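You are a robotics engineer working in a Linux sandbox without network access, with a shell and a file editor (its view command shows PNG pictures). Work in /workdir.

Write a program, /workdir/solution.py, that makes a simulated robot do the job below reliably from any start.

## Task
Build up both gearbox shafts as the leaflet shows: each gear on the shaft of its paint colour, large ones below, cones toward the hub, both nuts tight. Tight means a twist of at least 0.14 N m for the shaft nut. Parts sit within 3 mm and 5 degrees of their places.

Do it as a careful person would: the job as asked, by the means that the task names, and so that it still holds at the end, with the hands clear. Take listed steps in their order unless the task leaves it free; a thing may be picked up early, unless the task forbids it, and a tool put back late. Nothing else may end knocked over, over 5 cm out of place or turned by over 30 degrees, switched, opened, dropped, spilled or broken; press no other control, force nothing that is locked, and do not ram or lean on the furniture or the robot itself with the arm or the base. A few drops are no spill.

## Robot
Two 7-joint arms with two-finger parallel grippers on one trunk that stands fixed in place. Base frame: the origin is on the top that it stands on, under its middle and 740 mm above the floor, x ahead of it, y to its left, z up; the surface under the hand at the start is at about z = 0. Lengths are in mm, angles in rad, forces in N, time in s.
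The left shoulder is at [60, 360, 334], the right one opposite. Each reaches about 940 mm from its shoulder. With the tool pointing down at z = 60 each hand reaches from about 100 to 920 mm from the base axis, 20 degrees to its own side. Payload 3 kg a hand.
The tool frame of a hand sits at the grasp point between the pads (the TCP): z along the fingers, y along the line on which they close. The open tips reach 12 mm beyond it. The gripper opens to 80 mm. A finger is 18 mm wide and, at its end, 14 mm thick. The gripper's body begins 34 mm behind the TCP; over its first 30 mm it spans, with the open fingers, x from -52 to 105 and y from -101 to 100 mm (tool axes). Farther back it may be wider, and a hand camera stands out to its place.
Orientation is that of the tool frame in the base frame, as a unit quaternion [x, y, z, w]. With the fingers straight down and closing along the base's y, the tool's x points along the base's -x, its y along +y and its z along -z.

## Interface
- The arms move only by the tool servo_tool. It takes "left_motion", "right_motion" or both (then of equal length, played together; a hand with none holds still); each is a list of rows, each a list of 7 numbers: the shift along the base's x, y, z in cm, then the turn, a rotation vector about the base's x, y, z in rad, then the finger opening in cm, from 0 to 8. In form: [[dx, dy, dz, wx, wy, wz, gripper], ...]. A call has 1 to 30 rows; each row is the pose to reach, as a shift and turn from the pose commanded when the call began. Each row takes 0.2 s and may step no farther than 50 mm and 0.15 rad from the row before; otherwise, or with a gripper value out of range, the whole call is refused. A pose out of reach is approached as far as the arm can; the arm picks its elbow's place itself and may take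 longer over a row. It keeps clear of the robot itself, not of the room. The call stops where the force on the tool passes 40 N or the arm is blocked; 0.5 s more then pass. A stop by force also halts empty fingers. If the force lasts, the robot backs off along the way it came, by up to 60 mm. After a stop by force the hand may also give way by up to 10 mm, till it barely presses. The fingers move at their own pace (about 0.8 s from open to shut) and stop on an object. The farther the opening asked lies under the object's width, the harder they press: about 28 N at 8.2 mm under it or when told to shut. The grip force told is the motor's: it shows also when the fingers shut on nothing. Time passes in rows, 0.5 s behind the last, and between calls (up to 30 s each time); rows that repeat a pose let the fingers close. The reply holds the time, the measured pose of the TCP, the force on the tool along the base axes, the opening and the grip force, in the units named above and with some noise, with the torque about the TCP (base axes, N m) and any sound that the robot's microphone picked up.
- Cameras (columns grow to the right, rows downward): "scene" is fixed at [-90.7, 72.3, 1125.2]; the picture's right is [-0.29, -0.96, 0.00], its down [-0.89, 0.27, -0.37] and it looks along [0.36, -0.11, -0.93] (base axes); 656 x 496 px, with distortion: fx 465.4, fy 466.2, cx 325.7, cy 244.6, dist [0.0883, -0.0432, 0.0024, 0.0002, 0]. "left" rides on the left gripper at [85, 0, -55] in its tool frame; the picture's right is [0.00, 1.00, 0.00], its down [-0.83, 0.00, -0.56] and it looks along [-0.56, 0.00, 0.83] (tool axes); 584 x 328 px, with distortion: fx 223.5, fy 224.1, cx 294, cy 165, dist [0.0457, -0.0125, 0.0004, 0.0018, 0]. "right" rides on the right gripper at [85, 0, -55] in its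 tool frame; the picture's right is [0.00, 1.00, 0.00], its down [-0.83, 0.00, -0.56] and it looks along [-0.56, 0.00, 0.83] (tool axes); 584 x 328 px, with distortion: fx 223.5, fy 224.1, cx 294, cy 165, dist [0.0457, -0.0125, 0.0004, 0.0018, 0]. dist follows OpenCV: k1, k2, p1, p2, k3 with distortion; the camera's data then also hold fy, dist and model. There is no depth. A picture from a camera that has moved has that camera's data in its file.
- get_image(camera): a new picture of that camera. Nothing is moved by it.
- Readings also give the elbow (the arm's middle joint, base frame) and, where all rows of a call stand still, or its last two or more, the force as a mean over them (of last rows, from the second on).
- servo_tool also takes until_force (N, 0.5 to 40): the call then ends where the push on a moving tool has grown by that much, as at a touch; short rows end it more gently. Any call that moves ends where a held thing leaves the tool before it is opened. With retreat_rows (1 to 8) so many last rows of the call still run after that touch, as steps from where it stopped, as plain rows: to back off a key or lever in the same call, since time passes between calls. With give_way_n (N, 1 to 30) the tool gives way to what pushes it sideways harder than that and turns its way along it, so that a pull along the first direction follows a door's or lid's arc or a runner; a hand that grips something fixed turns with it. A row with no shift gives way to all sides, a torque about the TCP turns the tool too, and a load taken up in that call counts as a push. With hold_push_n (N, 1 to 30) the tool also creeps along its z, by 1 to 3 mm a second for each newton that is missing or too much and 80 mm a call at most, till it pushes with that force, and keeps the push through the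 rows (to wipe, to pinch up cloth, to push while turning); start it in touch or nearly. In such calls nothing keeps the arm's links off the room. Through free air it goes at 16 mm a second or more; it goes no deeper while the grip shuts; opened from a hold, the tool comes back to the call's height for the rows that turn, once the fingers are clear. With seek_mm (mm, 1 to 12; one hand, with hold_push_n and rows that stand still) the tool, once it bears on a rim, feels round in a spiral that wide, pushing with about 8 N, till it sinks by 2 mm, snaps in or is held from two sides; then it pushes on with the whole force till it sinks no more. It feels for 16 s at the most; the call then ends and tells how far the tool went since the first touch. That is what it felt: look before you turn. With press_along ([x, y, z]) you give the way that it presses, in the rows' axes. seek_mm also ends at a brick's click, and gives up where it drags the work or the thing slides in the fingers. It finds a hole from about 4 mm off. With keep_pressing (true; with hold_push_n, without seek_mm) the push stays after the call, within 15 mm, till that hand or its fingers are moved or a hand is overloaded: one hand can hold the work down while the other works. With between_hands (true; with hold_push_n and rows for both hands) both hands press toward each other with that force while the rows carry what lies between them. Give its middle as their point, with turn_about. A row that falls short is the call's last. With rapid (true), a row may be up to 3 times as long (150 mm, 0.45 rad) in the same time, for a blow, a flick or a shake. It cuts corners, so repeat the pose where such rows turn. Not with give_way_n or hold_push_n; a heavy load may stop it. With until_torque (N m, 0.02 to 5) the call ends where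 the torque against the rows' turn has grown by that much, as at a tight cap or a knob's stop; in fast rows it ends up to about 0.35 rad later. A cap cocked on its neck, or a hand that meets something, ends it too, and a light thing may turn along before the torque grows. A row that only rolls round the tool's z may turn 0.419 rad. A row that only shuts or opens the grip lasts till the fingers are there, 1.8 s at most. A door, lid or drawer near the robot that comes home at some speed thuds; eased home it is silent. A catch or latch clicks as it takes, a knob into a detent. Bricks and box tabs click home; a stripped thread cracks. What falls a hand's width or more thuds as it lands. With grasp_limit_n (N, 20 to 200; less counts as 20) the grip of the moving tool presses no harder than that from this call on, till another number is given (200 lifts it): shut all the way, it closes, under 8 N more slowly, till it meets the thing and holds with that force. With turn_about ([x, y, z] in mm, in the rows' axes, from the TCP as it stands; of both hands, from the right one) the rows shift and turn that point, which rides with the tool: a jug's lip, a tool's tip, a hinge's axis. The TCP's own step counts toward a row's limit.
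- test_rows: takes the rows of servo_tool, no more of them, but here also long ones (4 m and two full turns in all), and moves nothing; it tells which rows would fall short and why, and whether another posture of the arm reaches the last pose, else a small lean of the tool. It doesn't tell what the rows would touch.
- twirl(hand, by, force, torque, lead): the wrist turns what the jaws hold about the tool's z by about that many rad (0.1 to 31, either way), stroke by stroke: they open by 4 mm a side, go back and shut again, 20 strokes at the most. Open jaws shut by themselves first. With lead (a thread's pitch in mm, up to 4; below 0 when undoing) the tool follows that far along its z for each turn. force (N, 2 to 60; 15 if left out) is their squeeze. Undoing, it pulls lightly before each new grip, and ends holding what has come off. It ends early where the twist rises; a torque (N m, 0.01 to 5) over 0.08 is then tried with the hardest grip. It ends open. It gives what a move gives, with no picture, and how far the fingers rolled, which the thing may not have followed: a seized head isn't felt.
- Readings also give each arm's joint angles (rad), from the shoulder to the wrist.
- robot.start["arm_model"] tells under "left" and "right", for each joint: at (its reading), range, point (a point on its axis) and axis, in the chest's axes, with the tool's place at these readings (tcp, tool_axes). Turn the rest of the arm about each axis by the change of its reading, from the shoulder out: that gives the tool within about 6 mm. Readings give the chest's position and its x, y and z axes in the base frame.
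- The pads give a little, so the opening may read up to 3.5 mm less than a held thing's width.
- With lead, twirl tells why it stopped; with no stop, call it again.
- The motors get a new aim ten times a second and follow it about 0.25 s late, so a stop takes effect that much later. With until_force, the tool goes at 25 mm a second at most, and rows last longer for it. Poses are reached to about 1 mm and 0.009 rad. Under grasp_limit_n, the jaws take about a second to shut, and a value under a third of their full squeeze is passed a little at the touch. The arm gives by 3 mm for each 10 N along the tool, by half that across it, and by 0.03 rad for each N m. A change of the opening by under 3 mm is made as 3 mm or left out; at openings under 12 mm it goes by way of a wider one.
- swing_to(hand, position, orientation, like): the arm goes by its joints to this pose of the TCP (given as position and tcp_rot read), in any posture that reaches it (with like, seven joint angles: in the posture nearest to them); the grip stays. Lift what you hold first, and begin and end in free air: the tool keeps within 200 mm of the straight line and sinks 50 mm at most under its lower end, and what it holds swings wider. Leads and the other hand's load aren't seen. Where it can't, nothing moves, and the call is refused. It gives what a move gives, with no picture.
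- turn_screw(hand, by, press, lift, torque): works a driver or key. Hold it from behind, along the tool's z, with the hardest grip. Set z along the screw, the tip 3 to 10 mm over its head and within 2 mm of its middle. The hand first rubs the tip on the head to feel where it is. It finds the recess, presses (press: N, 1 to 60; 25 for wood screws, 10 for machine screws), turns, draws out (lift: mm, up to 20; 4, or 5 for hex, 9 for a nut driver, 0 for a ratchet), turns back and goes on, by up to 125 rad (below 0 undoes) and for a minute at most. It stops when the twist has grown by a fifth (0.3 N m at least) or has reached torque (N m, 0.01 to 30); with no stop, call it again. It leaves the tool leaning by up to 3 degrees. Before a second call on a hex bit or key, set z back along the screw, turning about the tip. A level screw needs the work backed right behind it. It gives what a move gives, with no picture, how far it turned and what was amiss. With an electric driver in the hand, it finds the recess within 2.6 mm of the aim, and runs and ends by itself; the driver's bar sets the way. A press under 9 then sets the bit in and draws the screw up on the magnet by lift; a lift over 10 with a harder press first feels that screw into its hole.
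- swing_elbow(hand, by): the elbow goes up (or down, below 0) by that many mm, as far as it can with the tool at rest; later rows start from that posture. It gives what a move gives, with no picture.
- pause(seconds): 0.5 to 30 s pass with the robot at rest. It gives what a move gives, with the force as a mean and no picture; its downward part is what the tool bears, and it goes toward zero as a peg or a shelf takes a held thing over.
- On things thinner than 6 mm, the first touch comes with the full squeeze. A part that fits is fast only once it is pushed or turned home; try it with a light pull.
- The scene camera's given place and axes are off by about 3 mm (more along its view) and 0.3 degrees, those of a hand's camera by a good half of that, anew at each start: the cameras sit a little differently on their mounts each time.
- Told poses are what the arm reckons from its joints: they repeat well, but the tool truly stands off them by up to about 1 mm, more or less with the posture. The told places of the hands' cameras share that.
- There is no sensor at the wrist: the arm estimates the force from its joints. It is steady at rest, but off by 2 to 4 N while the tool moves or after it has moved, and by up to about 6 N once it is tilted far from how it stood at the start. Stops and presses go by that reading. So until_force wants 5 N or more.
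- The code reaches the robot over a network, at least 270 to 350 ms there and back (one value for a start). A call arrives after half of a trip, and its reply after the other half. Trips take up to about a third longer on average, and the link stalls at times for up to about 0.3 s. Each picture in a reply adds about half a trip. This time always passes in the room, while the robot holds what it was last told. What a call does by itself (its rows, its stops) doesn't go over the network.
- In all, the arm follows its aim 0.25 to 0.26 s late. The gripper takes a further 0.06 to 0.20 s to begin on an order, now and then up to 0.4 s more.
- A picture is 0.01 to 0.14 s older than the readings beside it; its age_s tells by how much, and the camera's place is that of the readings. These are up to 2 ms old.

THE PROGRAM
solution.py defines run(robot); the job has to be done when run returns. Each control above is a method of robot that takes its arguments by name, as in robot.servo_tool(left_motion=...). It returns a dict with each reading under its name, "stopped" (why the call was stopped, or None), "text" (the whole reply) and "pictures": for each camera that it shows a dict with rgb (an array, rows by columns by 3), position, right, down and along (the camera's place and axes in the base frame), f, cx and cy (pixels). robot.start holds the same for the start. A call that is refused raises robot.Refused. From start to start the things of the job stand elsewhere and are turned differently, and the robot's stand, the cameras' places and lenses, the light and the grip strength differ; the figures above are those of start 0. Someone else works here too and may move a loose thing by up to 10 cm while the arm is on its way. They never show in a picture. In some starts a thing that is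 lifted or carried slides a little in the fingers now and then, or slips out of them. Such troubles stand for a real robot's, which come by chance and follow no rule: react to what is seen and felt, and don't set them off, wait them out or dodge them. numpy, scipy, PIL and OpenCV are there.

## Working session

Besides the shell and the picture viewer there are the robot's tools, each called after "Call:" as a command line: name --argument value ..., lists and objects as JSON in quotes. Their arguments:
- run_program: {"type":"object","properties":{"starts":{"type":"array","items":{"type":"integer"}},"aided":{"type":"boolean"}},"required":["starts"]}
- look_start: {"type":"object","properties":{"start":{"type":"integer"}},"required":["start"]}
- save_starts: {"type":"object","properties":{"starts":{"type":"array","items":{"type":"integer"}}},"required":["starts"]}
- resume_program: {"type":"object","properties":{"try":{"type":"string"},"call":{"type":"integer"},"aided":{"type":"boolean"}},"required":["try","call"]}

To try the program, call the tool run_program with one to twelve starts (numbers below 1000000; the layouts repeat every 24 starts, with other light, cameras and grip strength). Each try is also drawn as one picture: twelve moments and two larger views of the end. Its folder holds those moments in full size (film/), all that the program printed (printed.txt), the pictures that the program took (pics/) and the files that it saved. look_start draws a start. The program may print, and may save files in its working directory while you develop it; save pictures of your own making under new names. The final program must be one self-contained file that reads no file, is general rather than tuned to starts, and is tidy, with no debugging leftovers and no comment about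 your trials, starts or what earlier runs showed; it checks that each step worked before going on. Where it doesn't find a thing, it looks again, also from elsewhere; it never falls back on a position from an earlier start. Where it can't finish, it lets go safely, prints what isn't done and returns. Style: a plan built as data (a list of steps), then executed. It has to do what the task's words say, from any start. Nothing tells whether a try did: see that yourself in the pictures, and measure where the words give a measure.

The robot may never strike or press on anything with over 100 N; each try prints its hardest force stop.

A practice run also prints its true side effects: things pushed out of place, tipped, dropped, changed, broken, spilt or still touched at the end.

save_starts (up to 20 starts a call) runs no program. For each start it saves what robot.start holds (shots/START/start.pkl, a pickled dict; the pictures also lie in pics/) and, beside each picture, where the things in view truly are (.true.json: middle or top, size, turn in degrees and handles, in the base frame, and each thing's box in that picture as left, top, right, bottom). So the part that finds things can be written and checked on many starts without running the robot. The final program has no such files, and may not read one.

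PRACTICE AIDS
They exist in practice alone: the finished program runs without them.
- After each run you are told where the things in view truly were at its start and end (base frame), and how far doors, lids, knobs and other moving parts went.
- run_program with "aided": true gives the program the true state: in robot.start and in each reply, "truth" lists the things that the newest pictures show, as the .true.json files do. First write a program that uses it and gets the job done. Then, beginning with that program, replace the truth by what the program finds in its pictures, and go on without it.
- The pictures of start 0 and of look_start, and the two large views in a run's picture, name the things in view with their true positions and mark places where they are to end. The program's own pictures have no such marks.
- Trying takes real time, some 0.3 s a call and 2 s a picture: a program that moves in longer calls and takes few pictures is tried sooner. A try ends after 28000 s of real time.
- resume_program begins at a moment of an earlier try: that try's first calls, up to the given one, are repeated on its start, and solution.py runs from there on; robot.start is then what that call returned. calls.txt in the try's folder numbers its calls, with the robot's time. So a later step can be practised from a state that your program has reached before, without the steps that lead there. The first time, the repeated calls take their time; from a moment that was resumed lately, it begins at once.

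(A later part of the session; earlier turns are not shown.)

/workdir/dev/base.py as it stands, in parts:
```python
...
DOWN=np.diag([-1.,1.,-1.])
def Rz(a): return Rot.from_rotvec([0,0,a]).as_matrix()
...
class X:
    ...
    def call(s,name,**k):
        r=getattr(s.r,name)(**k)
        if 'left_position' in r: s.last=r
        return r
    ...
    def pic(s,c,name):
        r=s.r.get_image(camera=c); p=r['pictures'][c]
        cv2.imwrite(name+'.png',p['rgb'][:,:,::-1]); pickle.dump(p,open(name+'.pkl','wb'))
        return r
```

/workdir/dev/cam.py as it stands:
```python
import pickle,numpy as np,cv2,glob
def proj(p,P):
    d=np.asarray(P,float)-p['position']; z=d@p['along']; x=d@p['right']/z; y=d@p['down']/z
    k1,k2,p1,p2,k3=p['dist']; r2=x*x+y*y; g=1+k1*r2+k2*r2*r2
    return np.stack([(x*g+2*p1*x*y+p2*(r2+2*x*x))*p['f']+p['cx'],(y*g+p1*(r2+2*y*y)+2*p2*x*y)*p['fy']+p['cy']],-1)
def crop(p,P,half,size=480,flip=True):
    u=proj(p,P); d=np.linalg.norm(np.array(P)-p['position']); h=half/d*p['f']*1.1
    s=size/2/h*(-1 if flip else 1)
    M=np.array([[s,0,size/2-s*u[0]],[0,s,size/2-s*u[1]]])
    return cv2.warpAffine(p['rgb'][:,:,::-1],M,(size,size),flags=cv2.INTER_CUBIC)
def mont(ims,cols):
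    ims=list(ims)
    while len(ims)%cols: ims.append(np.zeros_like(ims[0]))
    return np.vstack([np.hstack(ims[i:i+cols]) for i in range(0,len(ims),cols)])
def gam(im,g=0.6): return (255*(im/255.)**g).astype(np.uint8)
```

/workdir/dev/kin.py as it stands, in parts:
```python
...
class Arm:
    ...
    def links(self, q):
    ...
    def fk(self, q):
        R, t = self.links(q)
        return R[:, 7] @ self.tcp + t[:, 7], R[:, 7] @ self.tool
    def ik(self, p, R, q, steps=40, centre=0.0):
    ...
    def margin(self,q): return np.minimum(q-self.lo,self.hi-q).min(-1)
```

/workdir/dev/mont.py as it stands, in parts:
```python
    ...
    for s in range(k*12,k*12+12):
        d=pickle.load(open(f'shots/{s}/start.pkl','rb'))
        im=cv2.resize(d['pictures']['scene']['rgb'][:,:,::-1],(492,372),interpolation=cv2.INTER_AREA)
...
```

```bash
cd /workdir; cat > dev/e3.py <<'E'
def run(robot):
    np.set_printoptions(precision=2,suppress=True,linewidth=150)
    x=X(robot); A=Arm(robot.start,'right'); L=Arm(robot.start,'left')
    def swing(a,q,label=''):
        p,R=a.fk(q); t0=x.last['t']
        try:
            r=x.call('swing_to',hand=a.hand,position=p[0].tolist(),orientation=Rot.from_matrix(R[0]).as_quat().tolist(),like=list(map(float,q)))
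        except robot.Refused as e:
            print(label,'REFUSED',np.array(q),e); return None
        print(label,'q',np.array(q),'dq',np.array(r[a.hand+'_joint angles'])-q,'dp',np.array(r[a.hand+'_position'])-p[0],'dt',round(r['t']-t0,1),r['stopped'],[k for k in r if k not in robot.start])
        return r
    r=swing(L,[-1.2,-0.2,0,2.2,0,1.14,0],'park'); print(r['text'])
    swing(A,[0,-0.2,0,2.2,0,1.14,0])
    first=True
    for rr in (200,160,140,120):
      for yaw in (np.pi,2.2,1.57,0.8,0):
        p=np.array([60+rr+10,-360,70.]); R=Rz(yaw)@DOWN
        seeds=np.array([[0,0.3,0,2.8,s*2.6,0,q7] for s in(1,-1) for q7 in (-3,-2,-1,0,1,2)])
        q,ok=A.ik(p,R,seeds,60,0.5); m=A.margin(q)+ok-np.abs(q[:,0])*0.1; i=np.argmax(m)
        if not ok[i]: print(rr,yaw,'no ik'); continue
        r=swing(A,q[i],f'r{rr} yaw{yaw:.1f}')
        if r is None: continue
        t=robot.test_rows(right_motion=[[-.5,0,-2.8,0,0,0,8],[-1,0,-5.6,0,0,0,8]])
        print('   ',{k:v for k,v in t.items() if k!='truth'} if first else t['text'][:400]); first=False
        if yaw==np.pi: x.pic('scene',f'r{rr}')
E
cat dev/base.py dev/kin.py dev/e3.py > solution.py
```

```text
(no output)
```

Call:
run_program --starts '[25]'

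```text
start 25: the program ran to its end; ended at 48 s after 25 calls; force stops 0; side effects: none; picture: runs/006_start25/film.png
truly, at the start (base frame, mm): ball bearing middle [258.0, 352.0, 7.0], turned 162.0 degrees; large yellow marked gear middle [343.0, 127.0, 14.0], turned -5.0 degrees; brass synchro ring middle [587.0, 218.0, 4.0], turned 27.0 degrees; synchro hub middle [300.0, 271.0, 11.0], turned 98.0 degrees; brass synchro ring middle [493.0, 280.0, 4.0], turned -13.0 degrees; small yellow marked gear middle [315.0, -473.0, 14.0], turned -63.0 degrees; ball bearing middle [460.0, -79.0, 7.0], turned 88.0 degrees; large blue marked gear middle [213.0, -197.0, 14.0], turned -59.0 degrees; brass synchro ring middle [437.0, -300.0, 4.0], turned -178.0 degrees; synchro hub middle [235.0, -328.0, 11.0], turned 55.0 degrees; brass synchro ring middle [546.0, -415.0, 4.0], turned 92.0 degrees; small blue marked gear middle [163.0, 31.0, 14.0], turned -17.0 degrees; shaft nut middle [333.0, -369.0, 7.0], turned -32.0 degrees; leaflet middle [642.0, -98.0, 133.0], turned -87.0 degrees
truly, at the end (base frame, mm): ball bearing middle [258.0, 352.0, 7.0], turned 162.0 degrees; large yellow marked gear middle [343.0, 127.0, 14.0], turned -5.0 degrees; brass synchro ring middle [587.0, 218.0, 4.0], turned 27.0 degrees; synchro hub middle [300.0, 271.0, 11.0], turned 98.0 degrees; brass synchro ring middle [493.0, 280.0, 4.0], turned -13.0 degrees; small yellow marked gear middle [315.0, -473.0, 14.0], turned -63.0 degrees; ball bearing middle [460.0, -79.0, 7.0], turned 88.0 degrees; large blue marked gear middle [213.0, -197.0, 14.0], turned -59.0 degrees; brass synchro ring middle [437.0, -300.0, 4.0], turned -178.0 degrees; synchro hub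 middle [235.0, -328.0, 11.0], turned 55.0 degrees; brass synchro ring middle [546.0, -415.0, 4.0], turned 92.0 degrees; small blue marked gear middle [163.0, 31.0, 14.0], turned -17.0 degrees; shaft nut middle [333.0, -369.0, 7.0], turned -32.0 degrees; camshaft middle [420.0, 849.0, 36.0], turned -90.0 degrees
one []
r200 yaw3.1 q [-0.6   0.19  0.81  2.81  2.54 -0.24  0.79] dq [-0.02  0.    0.02  0.   -0.01 -0.    0.01] dp [-0.2 -0.1  0.4] dt 4.5 None []
    {'stopped': None, 'text': 'every row is in reach', 'every row is in reach': '', 'pictures': {}}
r200 yaw2.2 q [-0.6   0.19  0.81  2.81  2.54 -0.24  1.73] dq [ 0.04 -0.   -0.05 -0.01  0.05  0.   -0.07] dp [0.  0.2 0. ] dt 3.5 None []
    every row is in reach
r200 yaw1.6 q [ 0.6   0.19 -0.81  2.81 -2.54 -0.24  0.78] dq [ 0.06  0.   -0.08  0.01  0.06  0.   -0.08] dp [0.2 0.4 0.3] dt 8.3 None []
    right hand would fall short: row 1, 2 (row 1: the arm would meet the robot's body; short by 4.0 mm and 0.0 rad; no clear posture reaches the last pose from here; it does with the tool turned by [-0.192, 0.192, 0.0] rad about the base axes)
r200 yaw0.8 q [-0.6   0.19  0.81  2.81  2.54 -0.24 -3.15] dq [-0.06  0.01  0.08  0.01 -0.07 -0.    0.08] dp [ 0.1 -0.  -0.1] dt 8.2 None []
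    every row is in reach
r200 yaw0.0 REFUSED [-0.6   0.19  0.81  2.81  2.54 -0.24 -2.35] it found no way there; nothing moved
r160 yaw3.1 q [-0.75  0.11  1.    2.93  2.57 -0.17  0.81] dq [ 0.12 -0.01 -0.18 -0.02  0.13  0.   -0.18] dp [-0.2  0.4  0. ] dt 7.0 None []
    every row is in reach
r160 yaw2.2 REFUSED [-0.74  0.11  0.99  2.93  2.58 -0.17  1.74] it found no way there; nothing moved
r160 yaw1.6 REFUSED [ 0.76  0.11 -1.01  2.94 -2.57 -0.17  0.75] it found no way there; nothing moved
r160 yaw0.8 q [-0.76  0.11  1.01  2.94  2.56 -0.17 -3.12] dq [-0.1   0.01  0.12  0.02 -0.08  0.    0.11] dp [ 0.3 -0.  -0.3] dt 8.3 None []
    right hand would fall short: row 1, 2 (row 1: the arm would meet the robot's body; short by 28.0 mm and 0.0 rad; no clear posture reaches the last pose from here; it does with the tool turned by [-0.192, 0.175, 0.0] rad about the base axes)
r160 yaw0.0 REFUSED [-0.76  0.11  1.01  2.94  2.56 -0.17 -2.32] it found no way there; nothing moved
r140 yaw3.1 REFUSED [-0.94  0.08  1.22  2.99  2.6  -0.14  0.81] it found no way there; nothing moved
r140 yaw2.2 REFUSED [-0.94  0.08  1.21  2.99  2.61 -0.14  1.74] it found no way there; nothing moved
r140 yaw1.6 REFUSED [ 0.96  0.08 -1.25  2.99 -2.59 -0.14  0.75] it found no way there; nothing moved
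r140 yaw0.8 REFUSED [ 0.98  0.08 -1.26  3.   -2.58 -0.14  1.5 ] it found no way there; nothing moved
r140 yaw0.0 REFUSED [-0.96  0.08  1.25  2.99  2.59 -0.14 -2.31] it found no way there; nothing moved
120 3.141592653589793 no ik
120 2.2 no ik
120 1.57 no ik
120 0.8 no ik
120 0 no ik
```

```bash
cd /workdir; head -32 runs/006_start25/printed.txt | cut -c1-200 | grep -v "^left_\|^right_\|^chest"
```

```text
park q [-1.2  -0.2   0.    2.2   0.    1.14  0.  ] dq [ 0.01  0.   -0.01 -0.   -0.    0.01  0.  ] dp [-0.04  0.1   0.22] dt 3.2 None []
t: 3.2
 q [ 0.   -0.2   0.    2.2   0.    1.14  0.  ] dq [ 0. -0. -0. -0.  0.  0. -0.] dp [-0.25 -0.59  0.51] dt 1.9 None []
r200 yaw3.1 q [-0.6   0.19  0.81  2.81  2.54 -0.24  0.79] dq [-0.02  0.    0.02  0.   -0.01 -0.    0.01] dp [-0.2 -0.1  0.4] dt 4.5 None []
    {'stopped': None, 'text': 'every row is in reach', 'every row is in reach': '', 'pictures': {}}
r200 yaw2.2 q [-0.6   0.19  0.81  2.81  2.54 -0.24  1.73] dq [ 0.04 -0.   -0.05 -0.01  0.05  0.   -0.07] dp [0.  0.2 0. ] dt 3.5 None []
    every row is in reach
r200 yaw1.6 q [ 0.6   0.19 -0.81  2.81 -2.54 -0.24  0.78] dq [ 0.06  0.   -0.08  0.01  0.06  0.   -0.08] dp [0.2 0.4 0.3] dt 8.3 None []
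    right hand would fall short: row 1, 2 (row 1: the arm would meet the robot's body; short by 4.0 mm and 0.0 rad; no clear posture reaches the last pose from here; it does with the tool turned by [-
r200 yaw0.8 q [-0.6   0.19  0.81  2.81  2.54 -0.24 -3.15] dq [-0.06  0.01  0.08  0.01 -0.07 -0.    0.08] dp [ 0.1 -0.  -0.1] dt 8.2 None []
    every row is in reach
r200 yaw0.0 REFUSED [-0.6   0.19  0.81  2.81  2.54 -0.24 -2.35] it found no way there; nothing moved
r160 yaw3.1 q [-0.75  0.11  1.    2.93  2.57 -0.17  0.81] dq [ 0.12 -0.01 -0.18 -0.02  0.13  0.   -0.18] dp [-0.2  0.4  0. ] dt 7.0 None []
    every row is in reach
```

View /workdir/runs/006_start25/film.png

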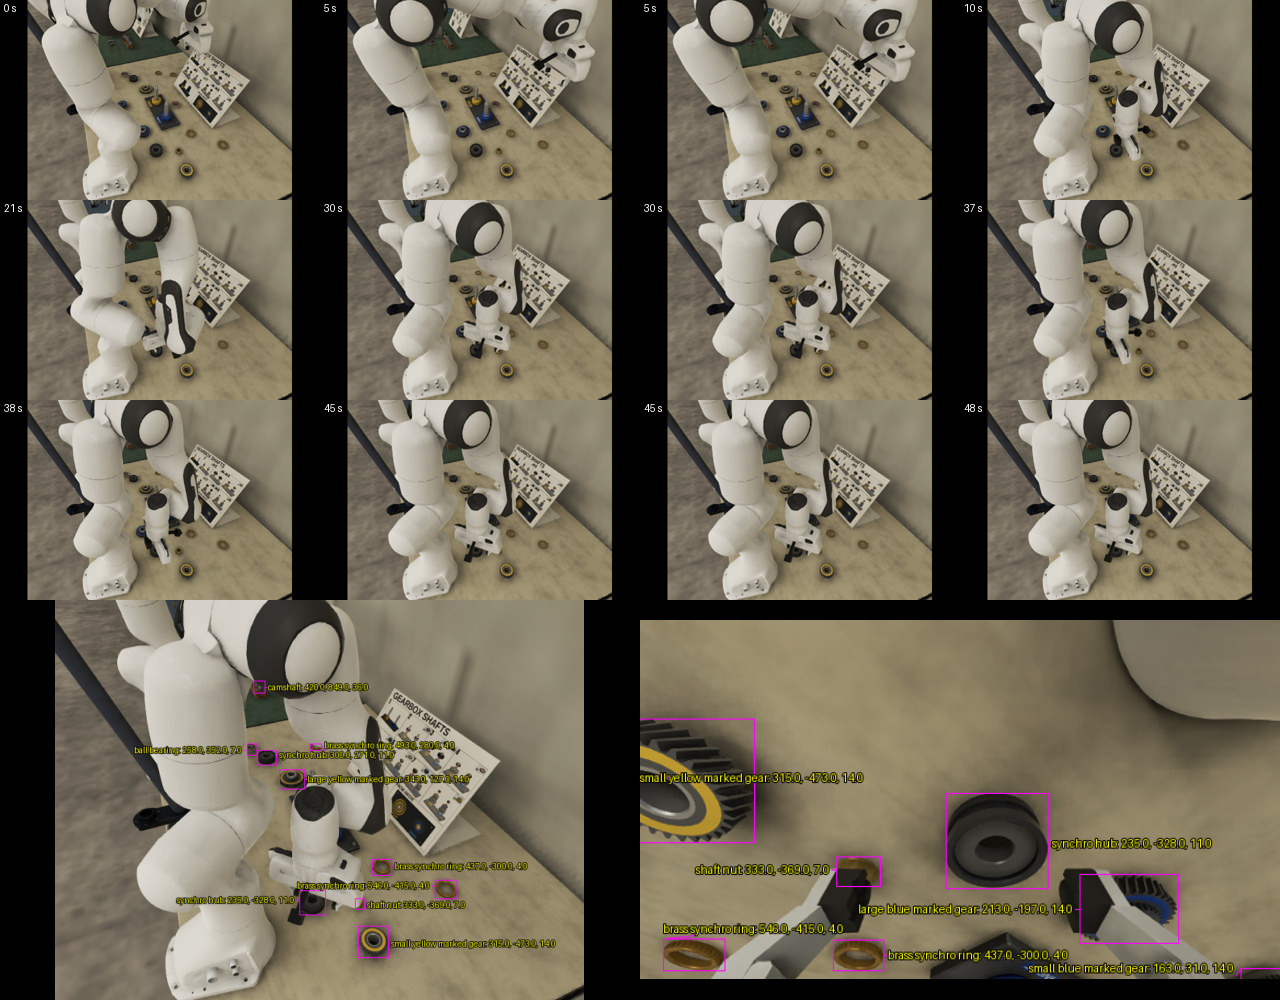

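```bash
cd /workdir; cat > dev/t2.py <<'E'
import sys; sys.path.insert(0,'dev')
from cam import *
exec(open('dev/base.py').read()); exec(open('dev/kin.py').read())
LINKS=[(0,(-85,0,55),(0,0,55),72),(0,(0,0,100),(0,0,140),60),(1,(0,0,190),(0,-70,334),58),(2,(0,70,334),(0,0,480),58),
(3,(0,0,530),(82,52,650),58),(4,(82,-52,650),(0,0,760),58),(5,(0,0,790),(0,10,830),56),(5,(0,50,860),(0,90,960),34),(5,(0,76,1034),(0,76,1034),54),
(6,(0,0,1034),(0,0,1034),52),(6,(-88,0,995),(-88,0,1110),46)]
HAND=[((0,-80,-54),(0,80,-54),22),((0,-72,-88),(0,72,-88),32),((0,-65,-122),(0,65,-122),26),((40,0,-85),(85,0,-58),22),((0,48,0),(0,48,-25),11),((0,-48,0),(0,-48,-25),11)]
def spheres(a,q):
    R0,t0=a.links(np.zeros(7)); R,t=a.links(q); base=a.point[0]*[1,1,0]; out=[]
    for l,u,v,r in LINKS:
        for s in np.linspace(0,1,int(np.linalg.norm(np.subtract(u,v))/r)+2):
            P=base+np.array(u)*(1-s)+np.array(v)*s
            out.append((R[0,l]@R0[0,l].T@(P-t0[0,l])+t[0,l],r))
    p,T=a.fk(q)
    for u,v,r in HAND:
        for s in np.linspace(0,1,int(np.linalg.norm(np.subtract(u,v))/r)+2):
            out.append((p[0]+T[0]@(np.array(u)*(1-s)+np.array(v)*s),r))
    return out
ims=[]
for s in (19,27,1,17,13,22):
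    d=pickle.load(open(f'shots/{s}/start.pkl','rb')); p=d['pictures']['scene']; im=p['rgb'][:,:,::-1].copy()
    for h in('left','right'):
        a=Arm(d,h)
        for P,r in spheres(a,a.q0):
            z=(P-p['position'])@p['along']
            if z>100:
                u=proj(p,P)
                if abs(u).max()<800: cv2.circle(im,tuple(u.astype(int).tolist()),int(r*p['f']/z),(0,0,255),1)
    for z in range(0,1000,50):
        P=np.array([0,0,z]);
        if (P-p['position'])@p['along']>200: cv2.circle(im,tuple(proj(p,P).astype(int).tolist()),2,(0,255,0),-1)
    ims.append(im)
cv2.imwrite('dev/a.png',mont(ims,3))
E
python3 dev/t2.py
```

```text
(no output)
```

View /workdir/dev/a.png

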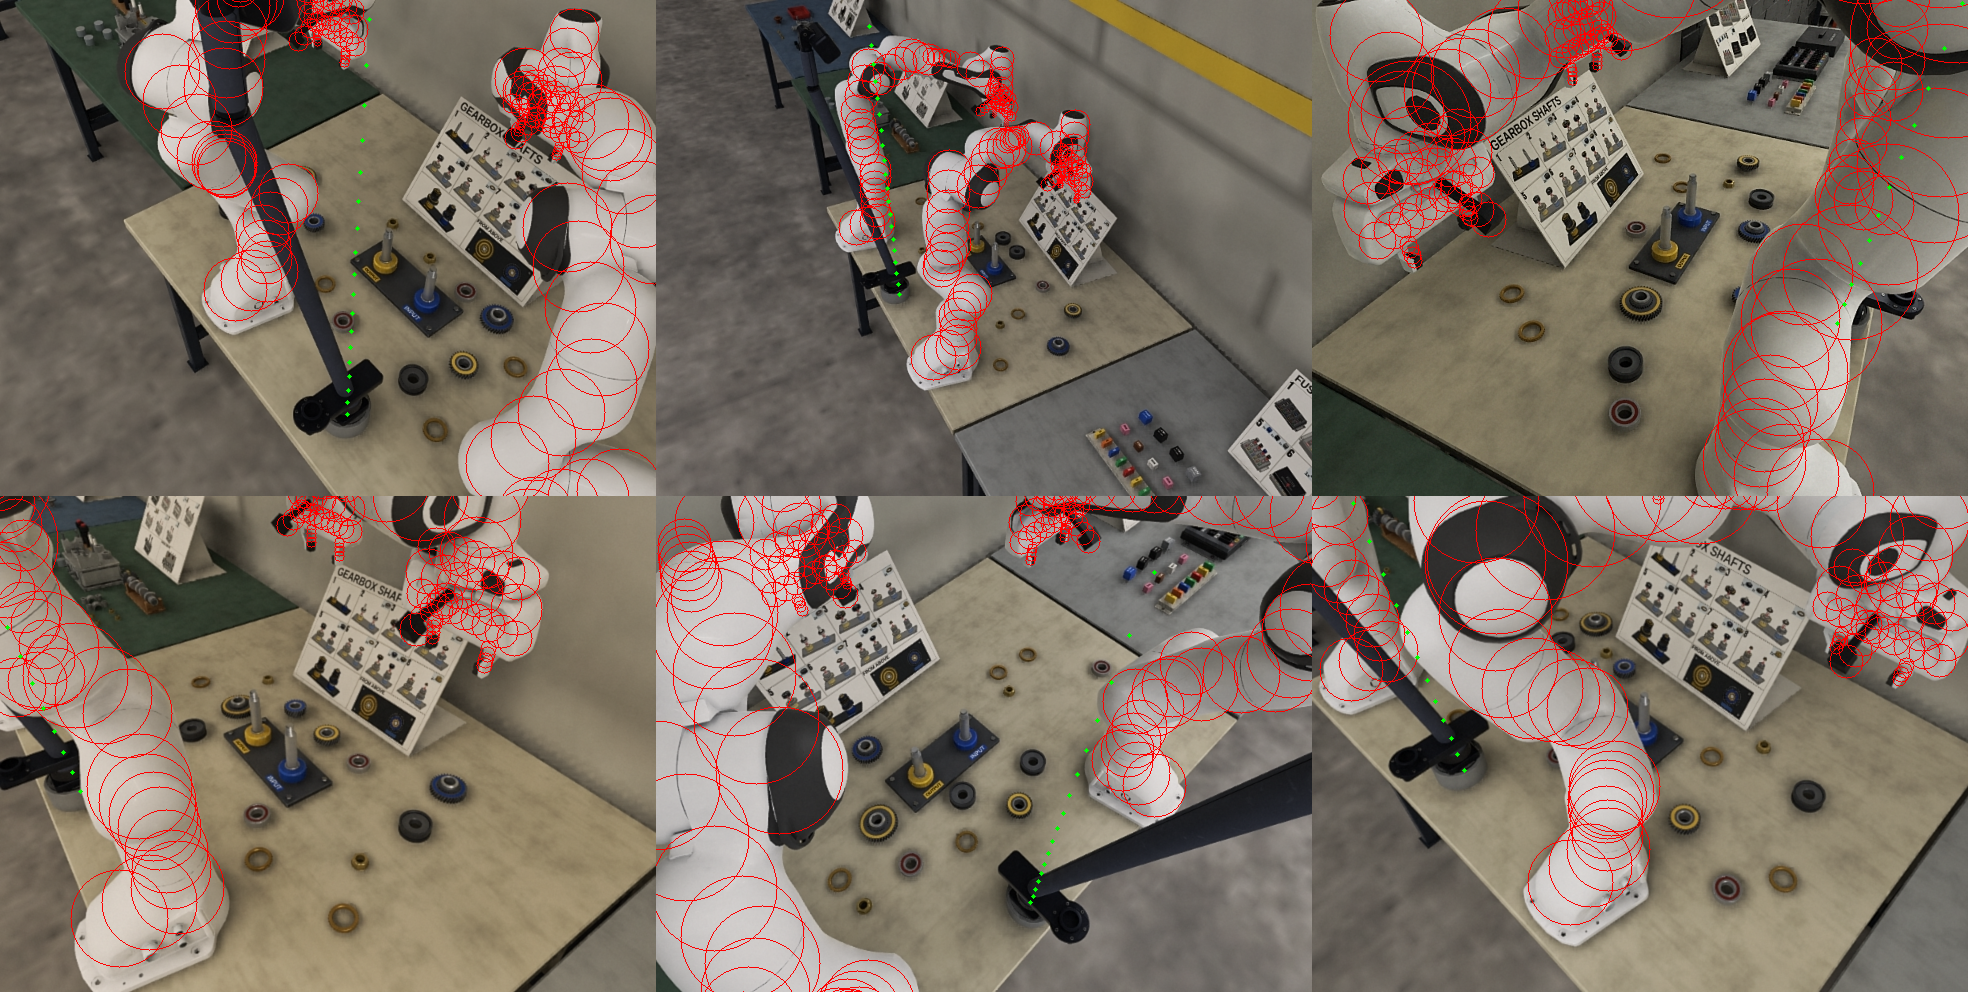

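```bash
cd /workdir; cat >> dev/cam.py <<'E'
def ray(p,uv):
    K=np.array([[p['f'],0,p['cx']],[0,p['fy'],p['cy']],[0,0,1]])
    x,y=cv2.undistortPoints(np.array([[uv]],float),K,np.array(p['dist']))[0,0]
    d=p['along']+x*p['right']+y*p['down']; return d/np.linalg.norm(d)
def tri(obs):
    A=np.zeros((3,3));b=np.zeros(3)
    for p,uv in obs:
        d=ray(p,uv); M=np.eye(3)-np.outer(d,d); A+=M;b+=M@p['position']
    X=np.linalg.solve(A,b); return X.round(1),[round(float(np.linalg.norm(proj(p,X)-uv)),1) for p,uv in obs]
def S(s,c='scene'): return pickle.load(open(f'shots/{s}/start.pkl','rb'))['pictures'][c]
E
python3 - <<'E'
import sys; sys.path.insert(0,'dev')
from cam import *
print('bracket front',tri([(S(19),(373,367)),(S(13),(351,361)),(S(22),(165,219))]))
print('pole foot',tri([(S(19),(340,385)),(S(13),(388,388)),(S(22),(135,240))]))
for s,uv in((19,(228,110)),(27,(152,50)),(27,(165,120))):
    p=S(s); d=ray(p,uv); print(s,p['position']+d*(-p['position'][1]/d[1]))
for s,uv,h in((19,(582,20),'right'),(27,(418,115),'right'),(27,(342,50),'left')):
    D=pickle.load(open(f'shots/{s}/start.pkl','rb')); p=S(s); d=ray(p,uv); T=np.array(D[h+'_position'])
    t=(T-p['position'])[:2]@d[:2]/(d[:2]@d[:2]); print(p['position']+d*t-T)
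E
```

```text
bracket front (array([ 66.7,   1.6, 115. ]), [2.2, 4.6, 2.2])
pole foot (array([-10.5,  -4.7, 127.1]), [6.8, 3.9, 4.1])
19 [-166.63521456    0.          820.49060146]
27 [-164.12298353    0.          919.14028831]
27 [-163.37875779    0.          723.9356499 ]
[  2.47776435  -4.58582344 270.86600495]
[ -6.25269035   4.55205554 278.09704229]
[-13.24752079   7.2396375  277.12359557]
```

```bash
cd /workdir; python3 - <<'E'
src=open('dev/t2.py').read().split('ims=[]')[0]
exec(src)
np.set_printoptions(precision=0,suppress=True)
d=pickle.load(open(f'shots/19/start.pkl','rb')); a=Arm(d,'right'); p=d['pictures']['scene']
print(a.point,a.tcp)
LINKS=LINKS[-2:]; HAND=[]
for P,r in spheres(a,a.q0): print(P,r,proj(p,P))
E
```

```text
[[  60. -360.  334.]
 [  60. -360.  334.]
 [ 172. -273.  616.]
 [ 225. -222.  580.]
 [ 512.   43.  536.]
 [ 512.   43.  536.]
 [ 576.  103.  429.]] [576. 103. 329.]
[512.  43. 536.] 52 [572.  82.]
[512.  43. 536.] 52 [572.  82.]
[576. 103. 575.] 46 [574.  33.]
[576. 103. 537.] 46 [568.  53.]
[576. 103. 498.] 46 [561.  72.]
[576. 103. 460.] 46 [555.  89.]
```

```bash
cd /workdir; python3 - <<'E'
src=open('dev/t2.py').read().split('ims=[]')[0]
exec(src)
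import re
np.set_printoptions(precision=2,suppress=True)
d=pickle.load(open(f'shots/25/start.pkl','rb')); a=Arm(d,'right')
lab=[]
for k,(l,u,v,r) in enumerate(LINKS): lab+=[(l,k)]*(int(np.linalg.norm(np.subtract(u,v))/r)+2)
for k,(u,v,r) in enumerate(HAND): lab+=[(7,k)]*(int(np.linalg.norm(np.subtract(u,v))/r)+2)
lab=np.array(lab)
def cl(q):
    S=spheres(a,q); P=np.array([s[0] for s in S]); r=np.array([s[1] for s in S])
    D=np.linalg.norm(P[:,None]-P,axis=2)-r[:,None]-r
    M=(lab[:,0][:,None]<=2)&(lab[:,0]>=5)
    D[~M]=999; i,j=np.unravel_index(D.argmin(),D.shape); return round(D.min()),lab[i],lab[j]
lines=open('runs/006_start25/printed.txt').read().split('\n')
for i,l in enumerate(lines):
    if re.match(r'r\d',l):
        v=[np.array(x.split(),float) for x in re.findall(r'\[([-\d. ]+)\]',l)]
        q=v[0]+(v[1] if 'dq' in l else 0)
        p,R=a.fk(q); q2,ok=a.ik(p+[-10,0,-56],R,q)
        print(l[:20],cl(q),cl(q2[0]),lines[i+1][:60] if 'dq' in l else '')
E
```

```text
r200 yaw3.1 q [-0.6  (77, array([2, 3]), array([ 6, 10])) (86, array([1, 2]), array([ 6, 10]))     {'stopped': None, 'text': 'every row is in reach', 'ever
r200 yaw2.2 q [-0.6  (67, array([0, 1]), array([7, 1])) (50, array([0, 0]), array([7, 0]))     every row is in reach
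r200 yaw1.6 q [ 0.6  (50, array([0, 1]), array([7, 1])) (30, array([0, 0]), array([7, 0]))     right hand would fall short: row 1, 2 (row 1: the arm wo
r200 yaw0.8 q [-0.6  (75, array([2, 3]), array([ 6, 10])) (62, array([0, 0]), array([7, 3]))     every row is in reach
r200 yaw0.0 REFUSED  (45, array([0, 1]), array([7, 3])) (23, array([0, 0]), array([7, 3])) 
r160 yaw3.1 q [-0.75 (39, array([2, 3]), array([ 6, 10])) (42, array([1, 2]), array([ 6, 10]))     every row is in reach
r160 yaw2.2 REFUSED  (30, array([0, 1]), array([7, 1])) (14, array([0, 0]), array([7, 0])) 
r160 yaw1.6 REFUSED  (6, array([0, 1]), array([7, 1])) (-15, array([0, 0]), array([7, 0])) 
r160 yaw0.8 q [-0.76 (22, array([2, 3]), array([ 6, 10])) (20, array([0, 0]), array([7, 0]))     right hand would fall short: row 1, 2 (row 1: the arm wo
r160 yaw0.0 REFUSED  (3, array([0, 1]), array([7, 3])) (-18, array([0, 0]), array([7, 3])) 
r140 yaw3.1 REFUSED  (0, array([2, 3]), array([ 6, 10])) (23, array([1, 2]), array([ 6, 10])) 
r140 yaw2.2 REFUSED  (0, array([2, 3]), array([ 6, 10])) (-5, array([0, 0]), array([7, 0])) 
r140 yaw1.6 REFUSED  (-10, array([0, 1]), array([7, 1])) (-31, array([0, 0]), array([7, 0])) 
r140 yaw0.8 REFUSED  (-3, array([1, 2]), array([ 6, 10])) (5, array([0, 0]), array([7, 0])) 
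r140 yaw0.0 REFUSED  (-14, array([0, 1]), array([7, 3])) (-35, array([0, 0]), array([7, 3])) 
```

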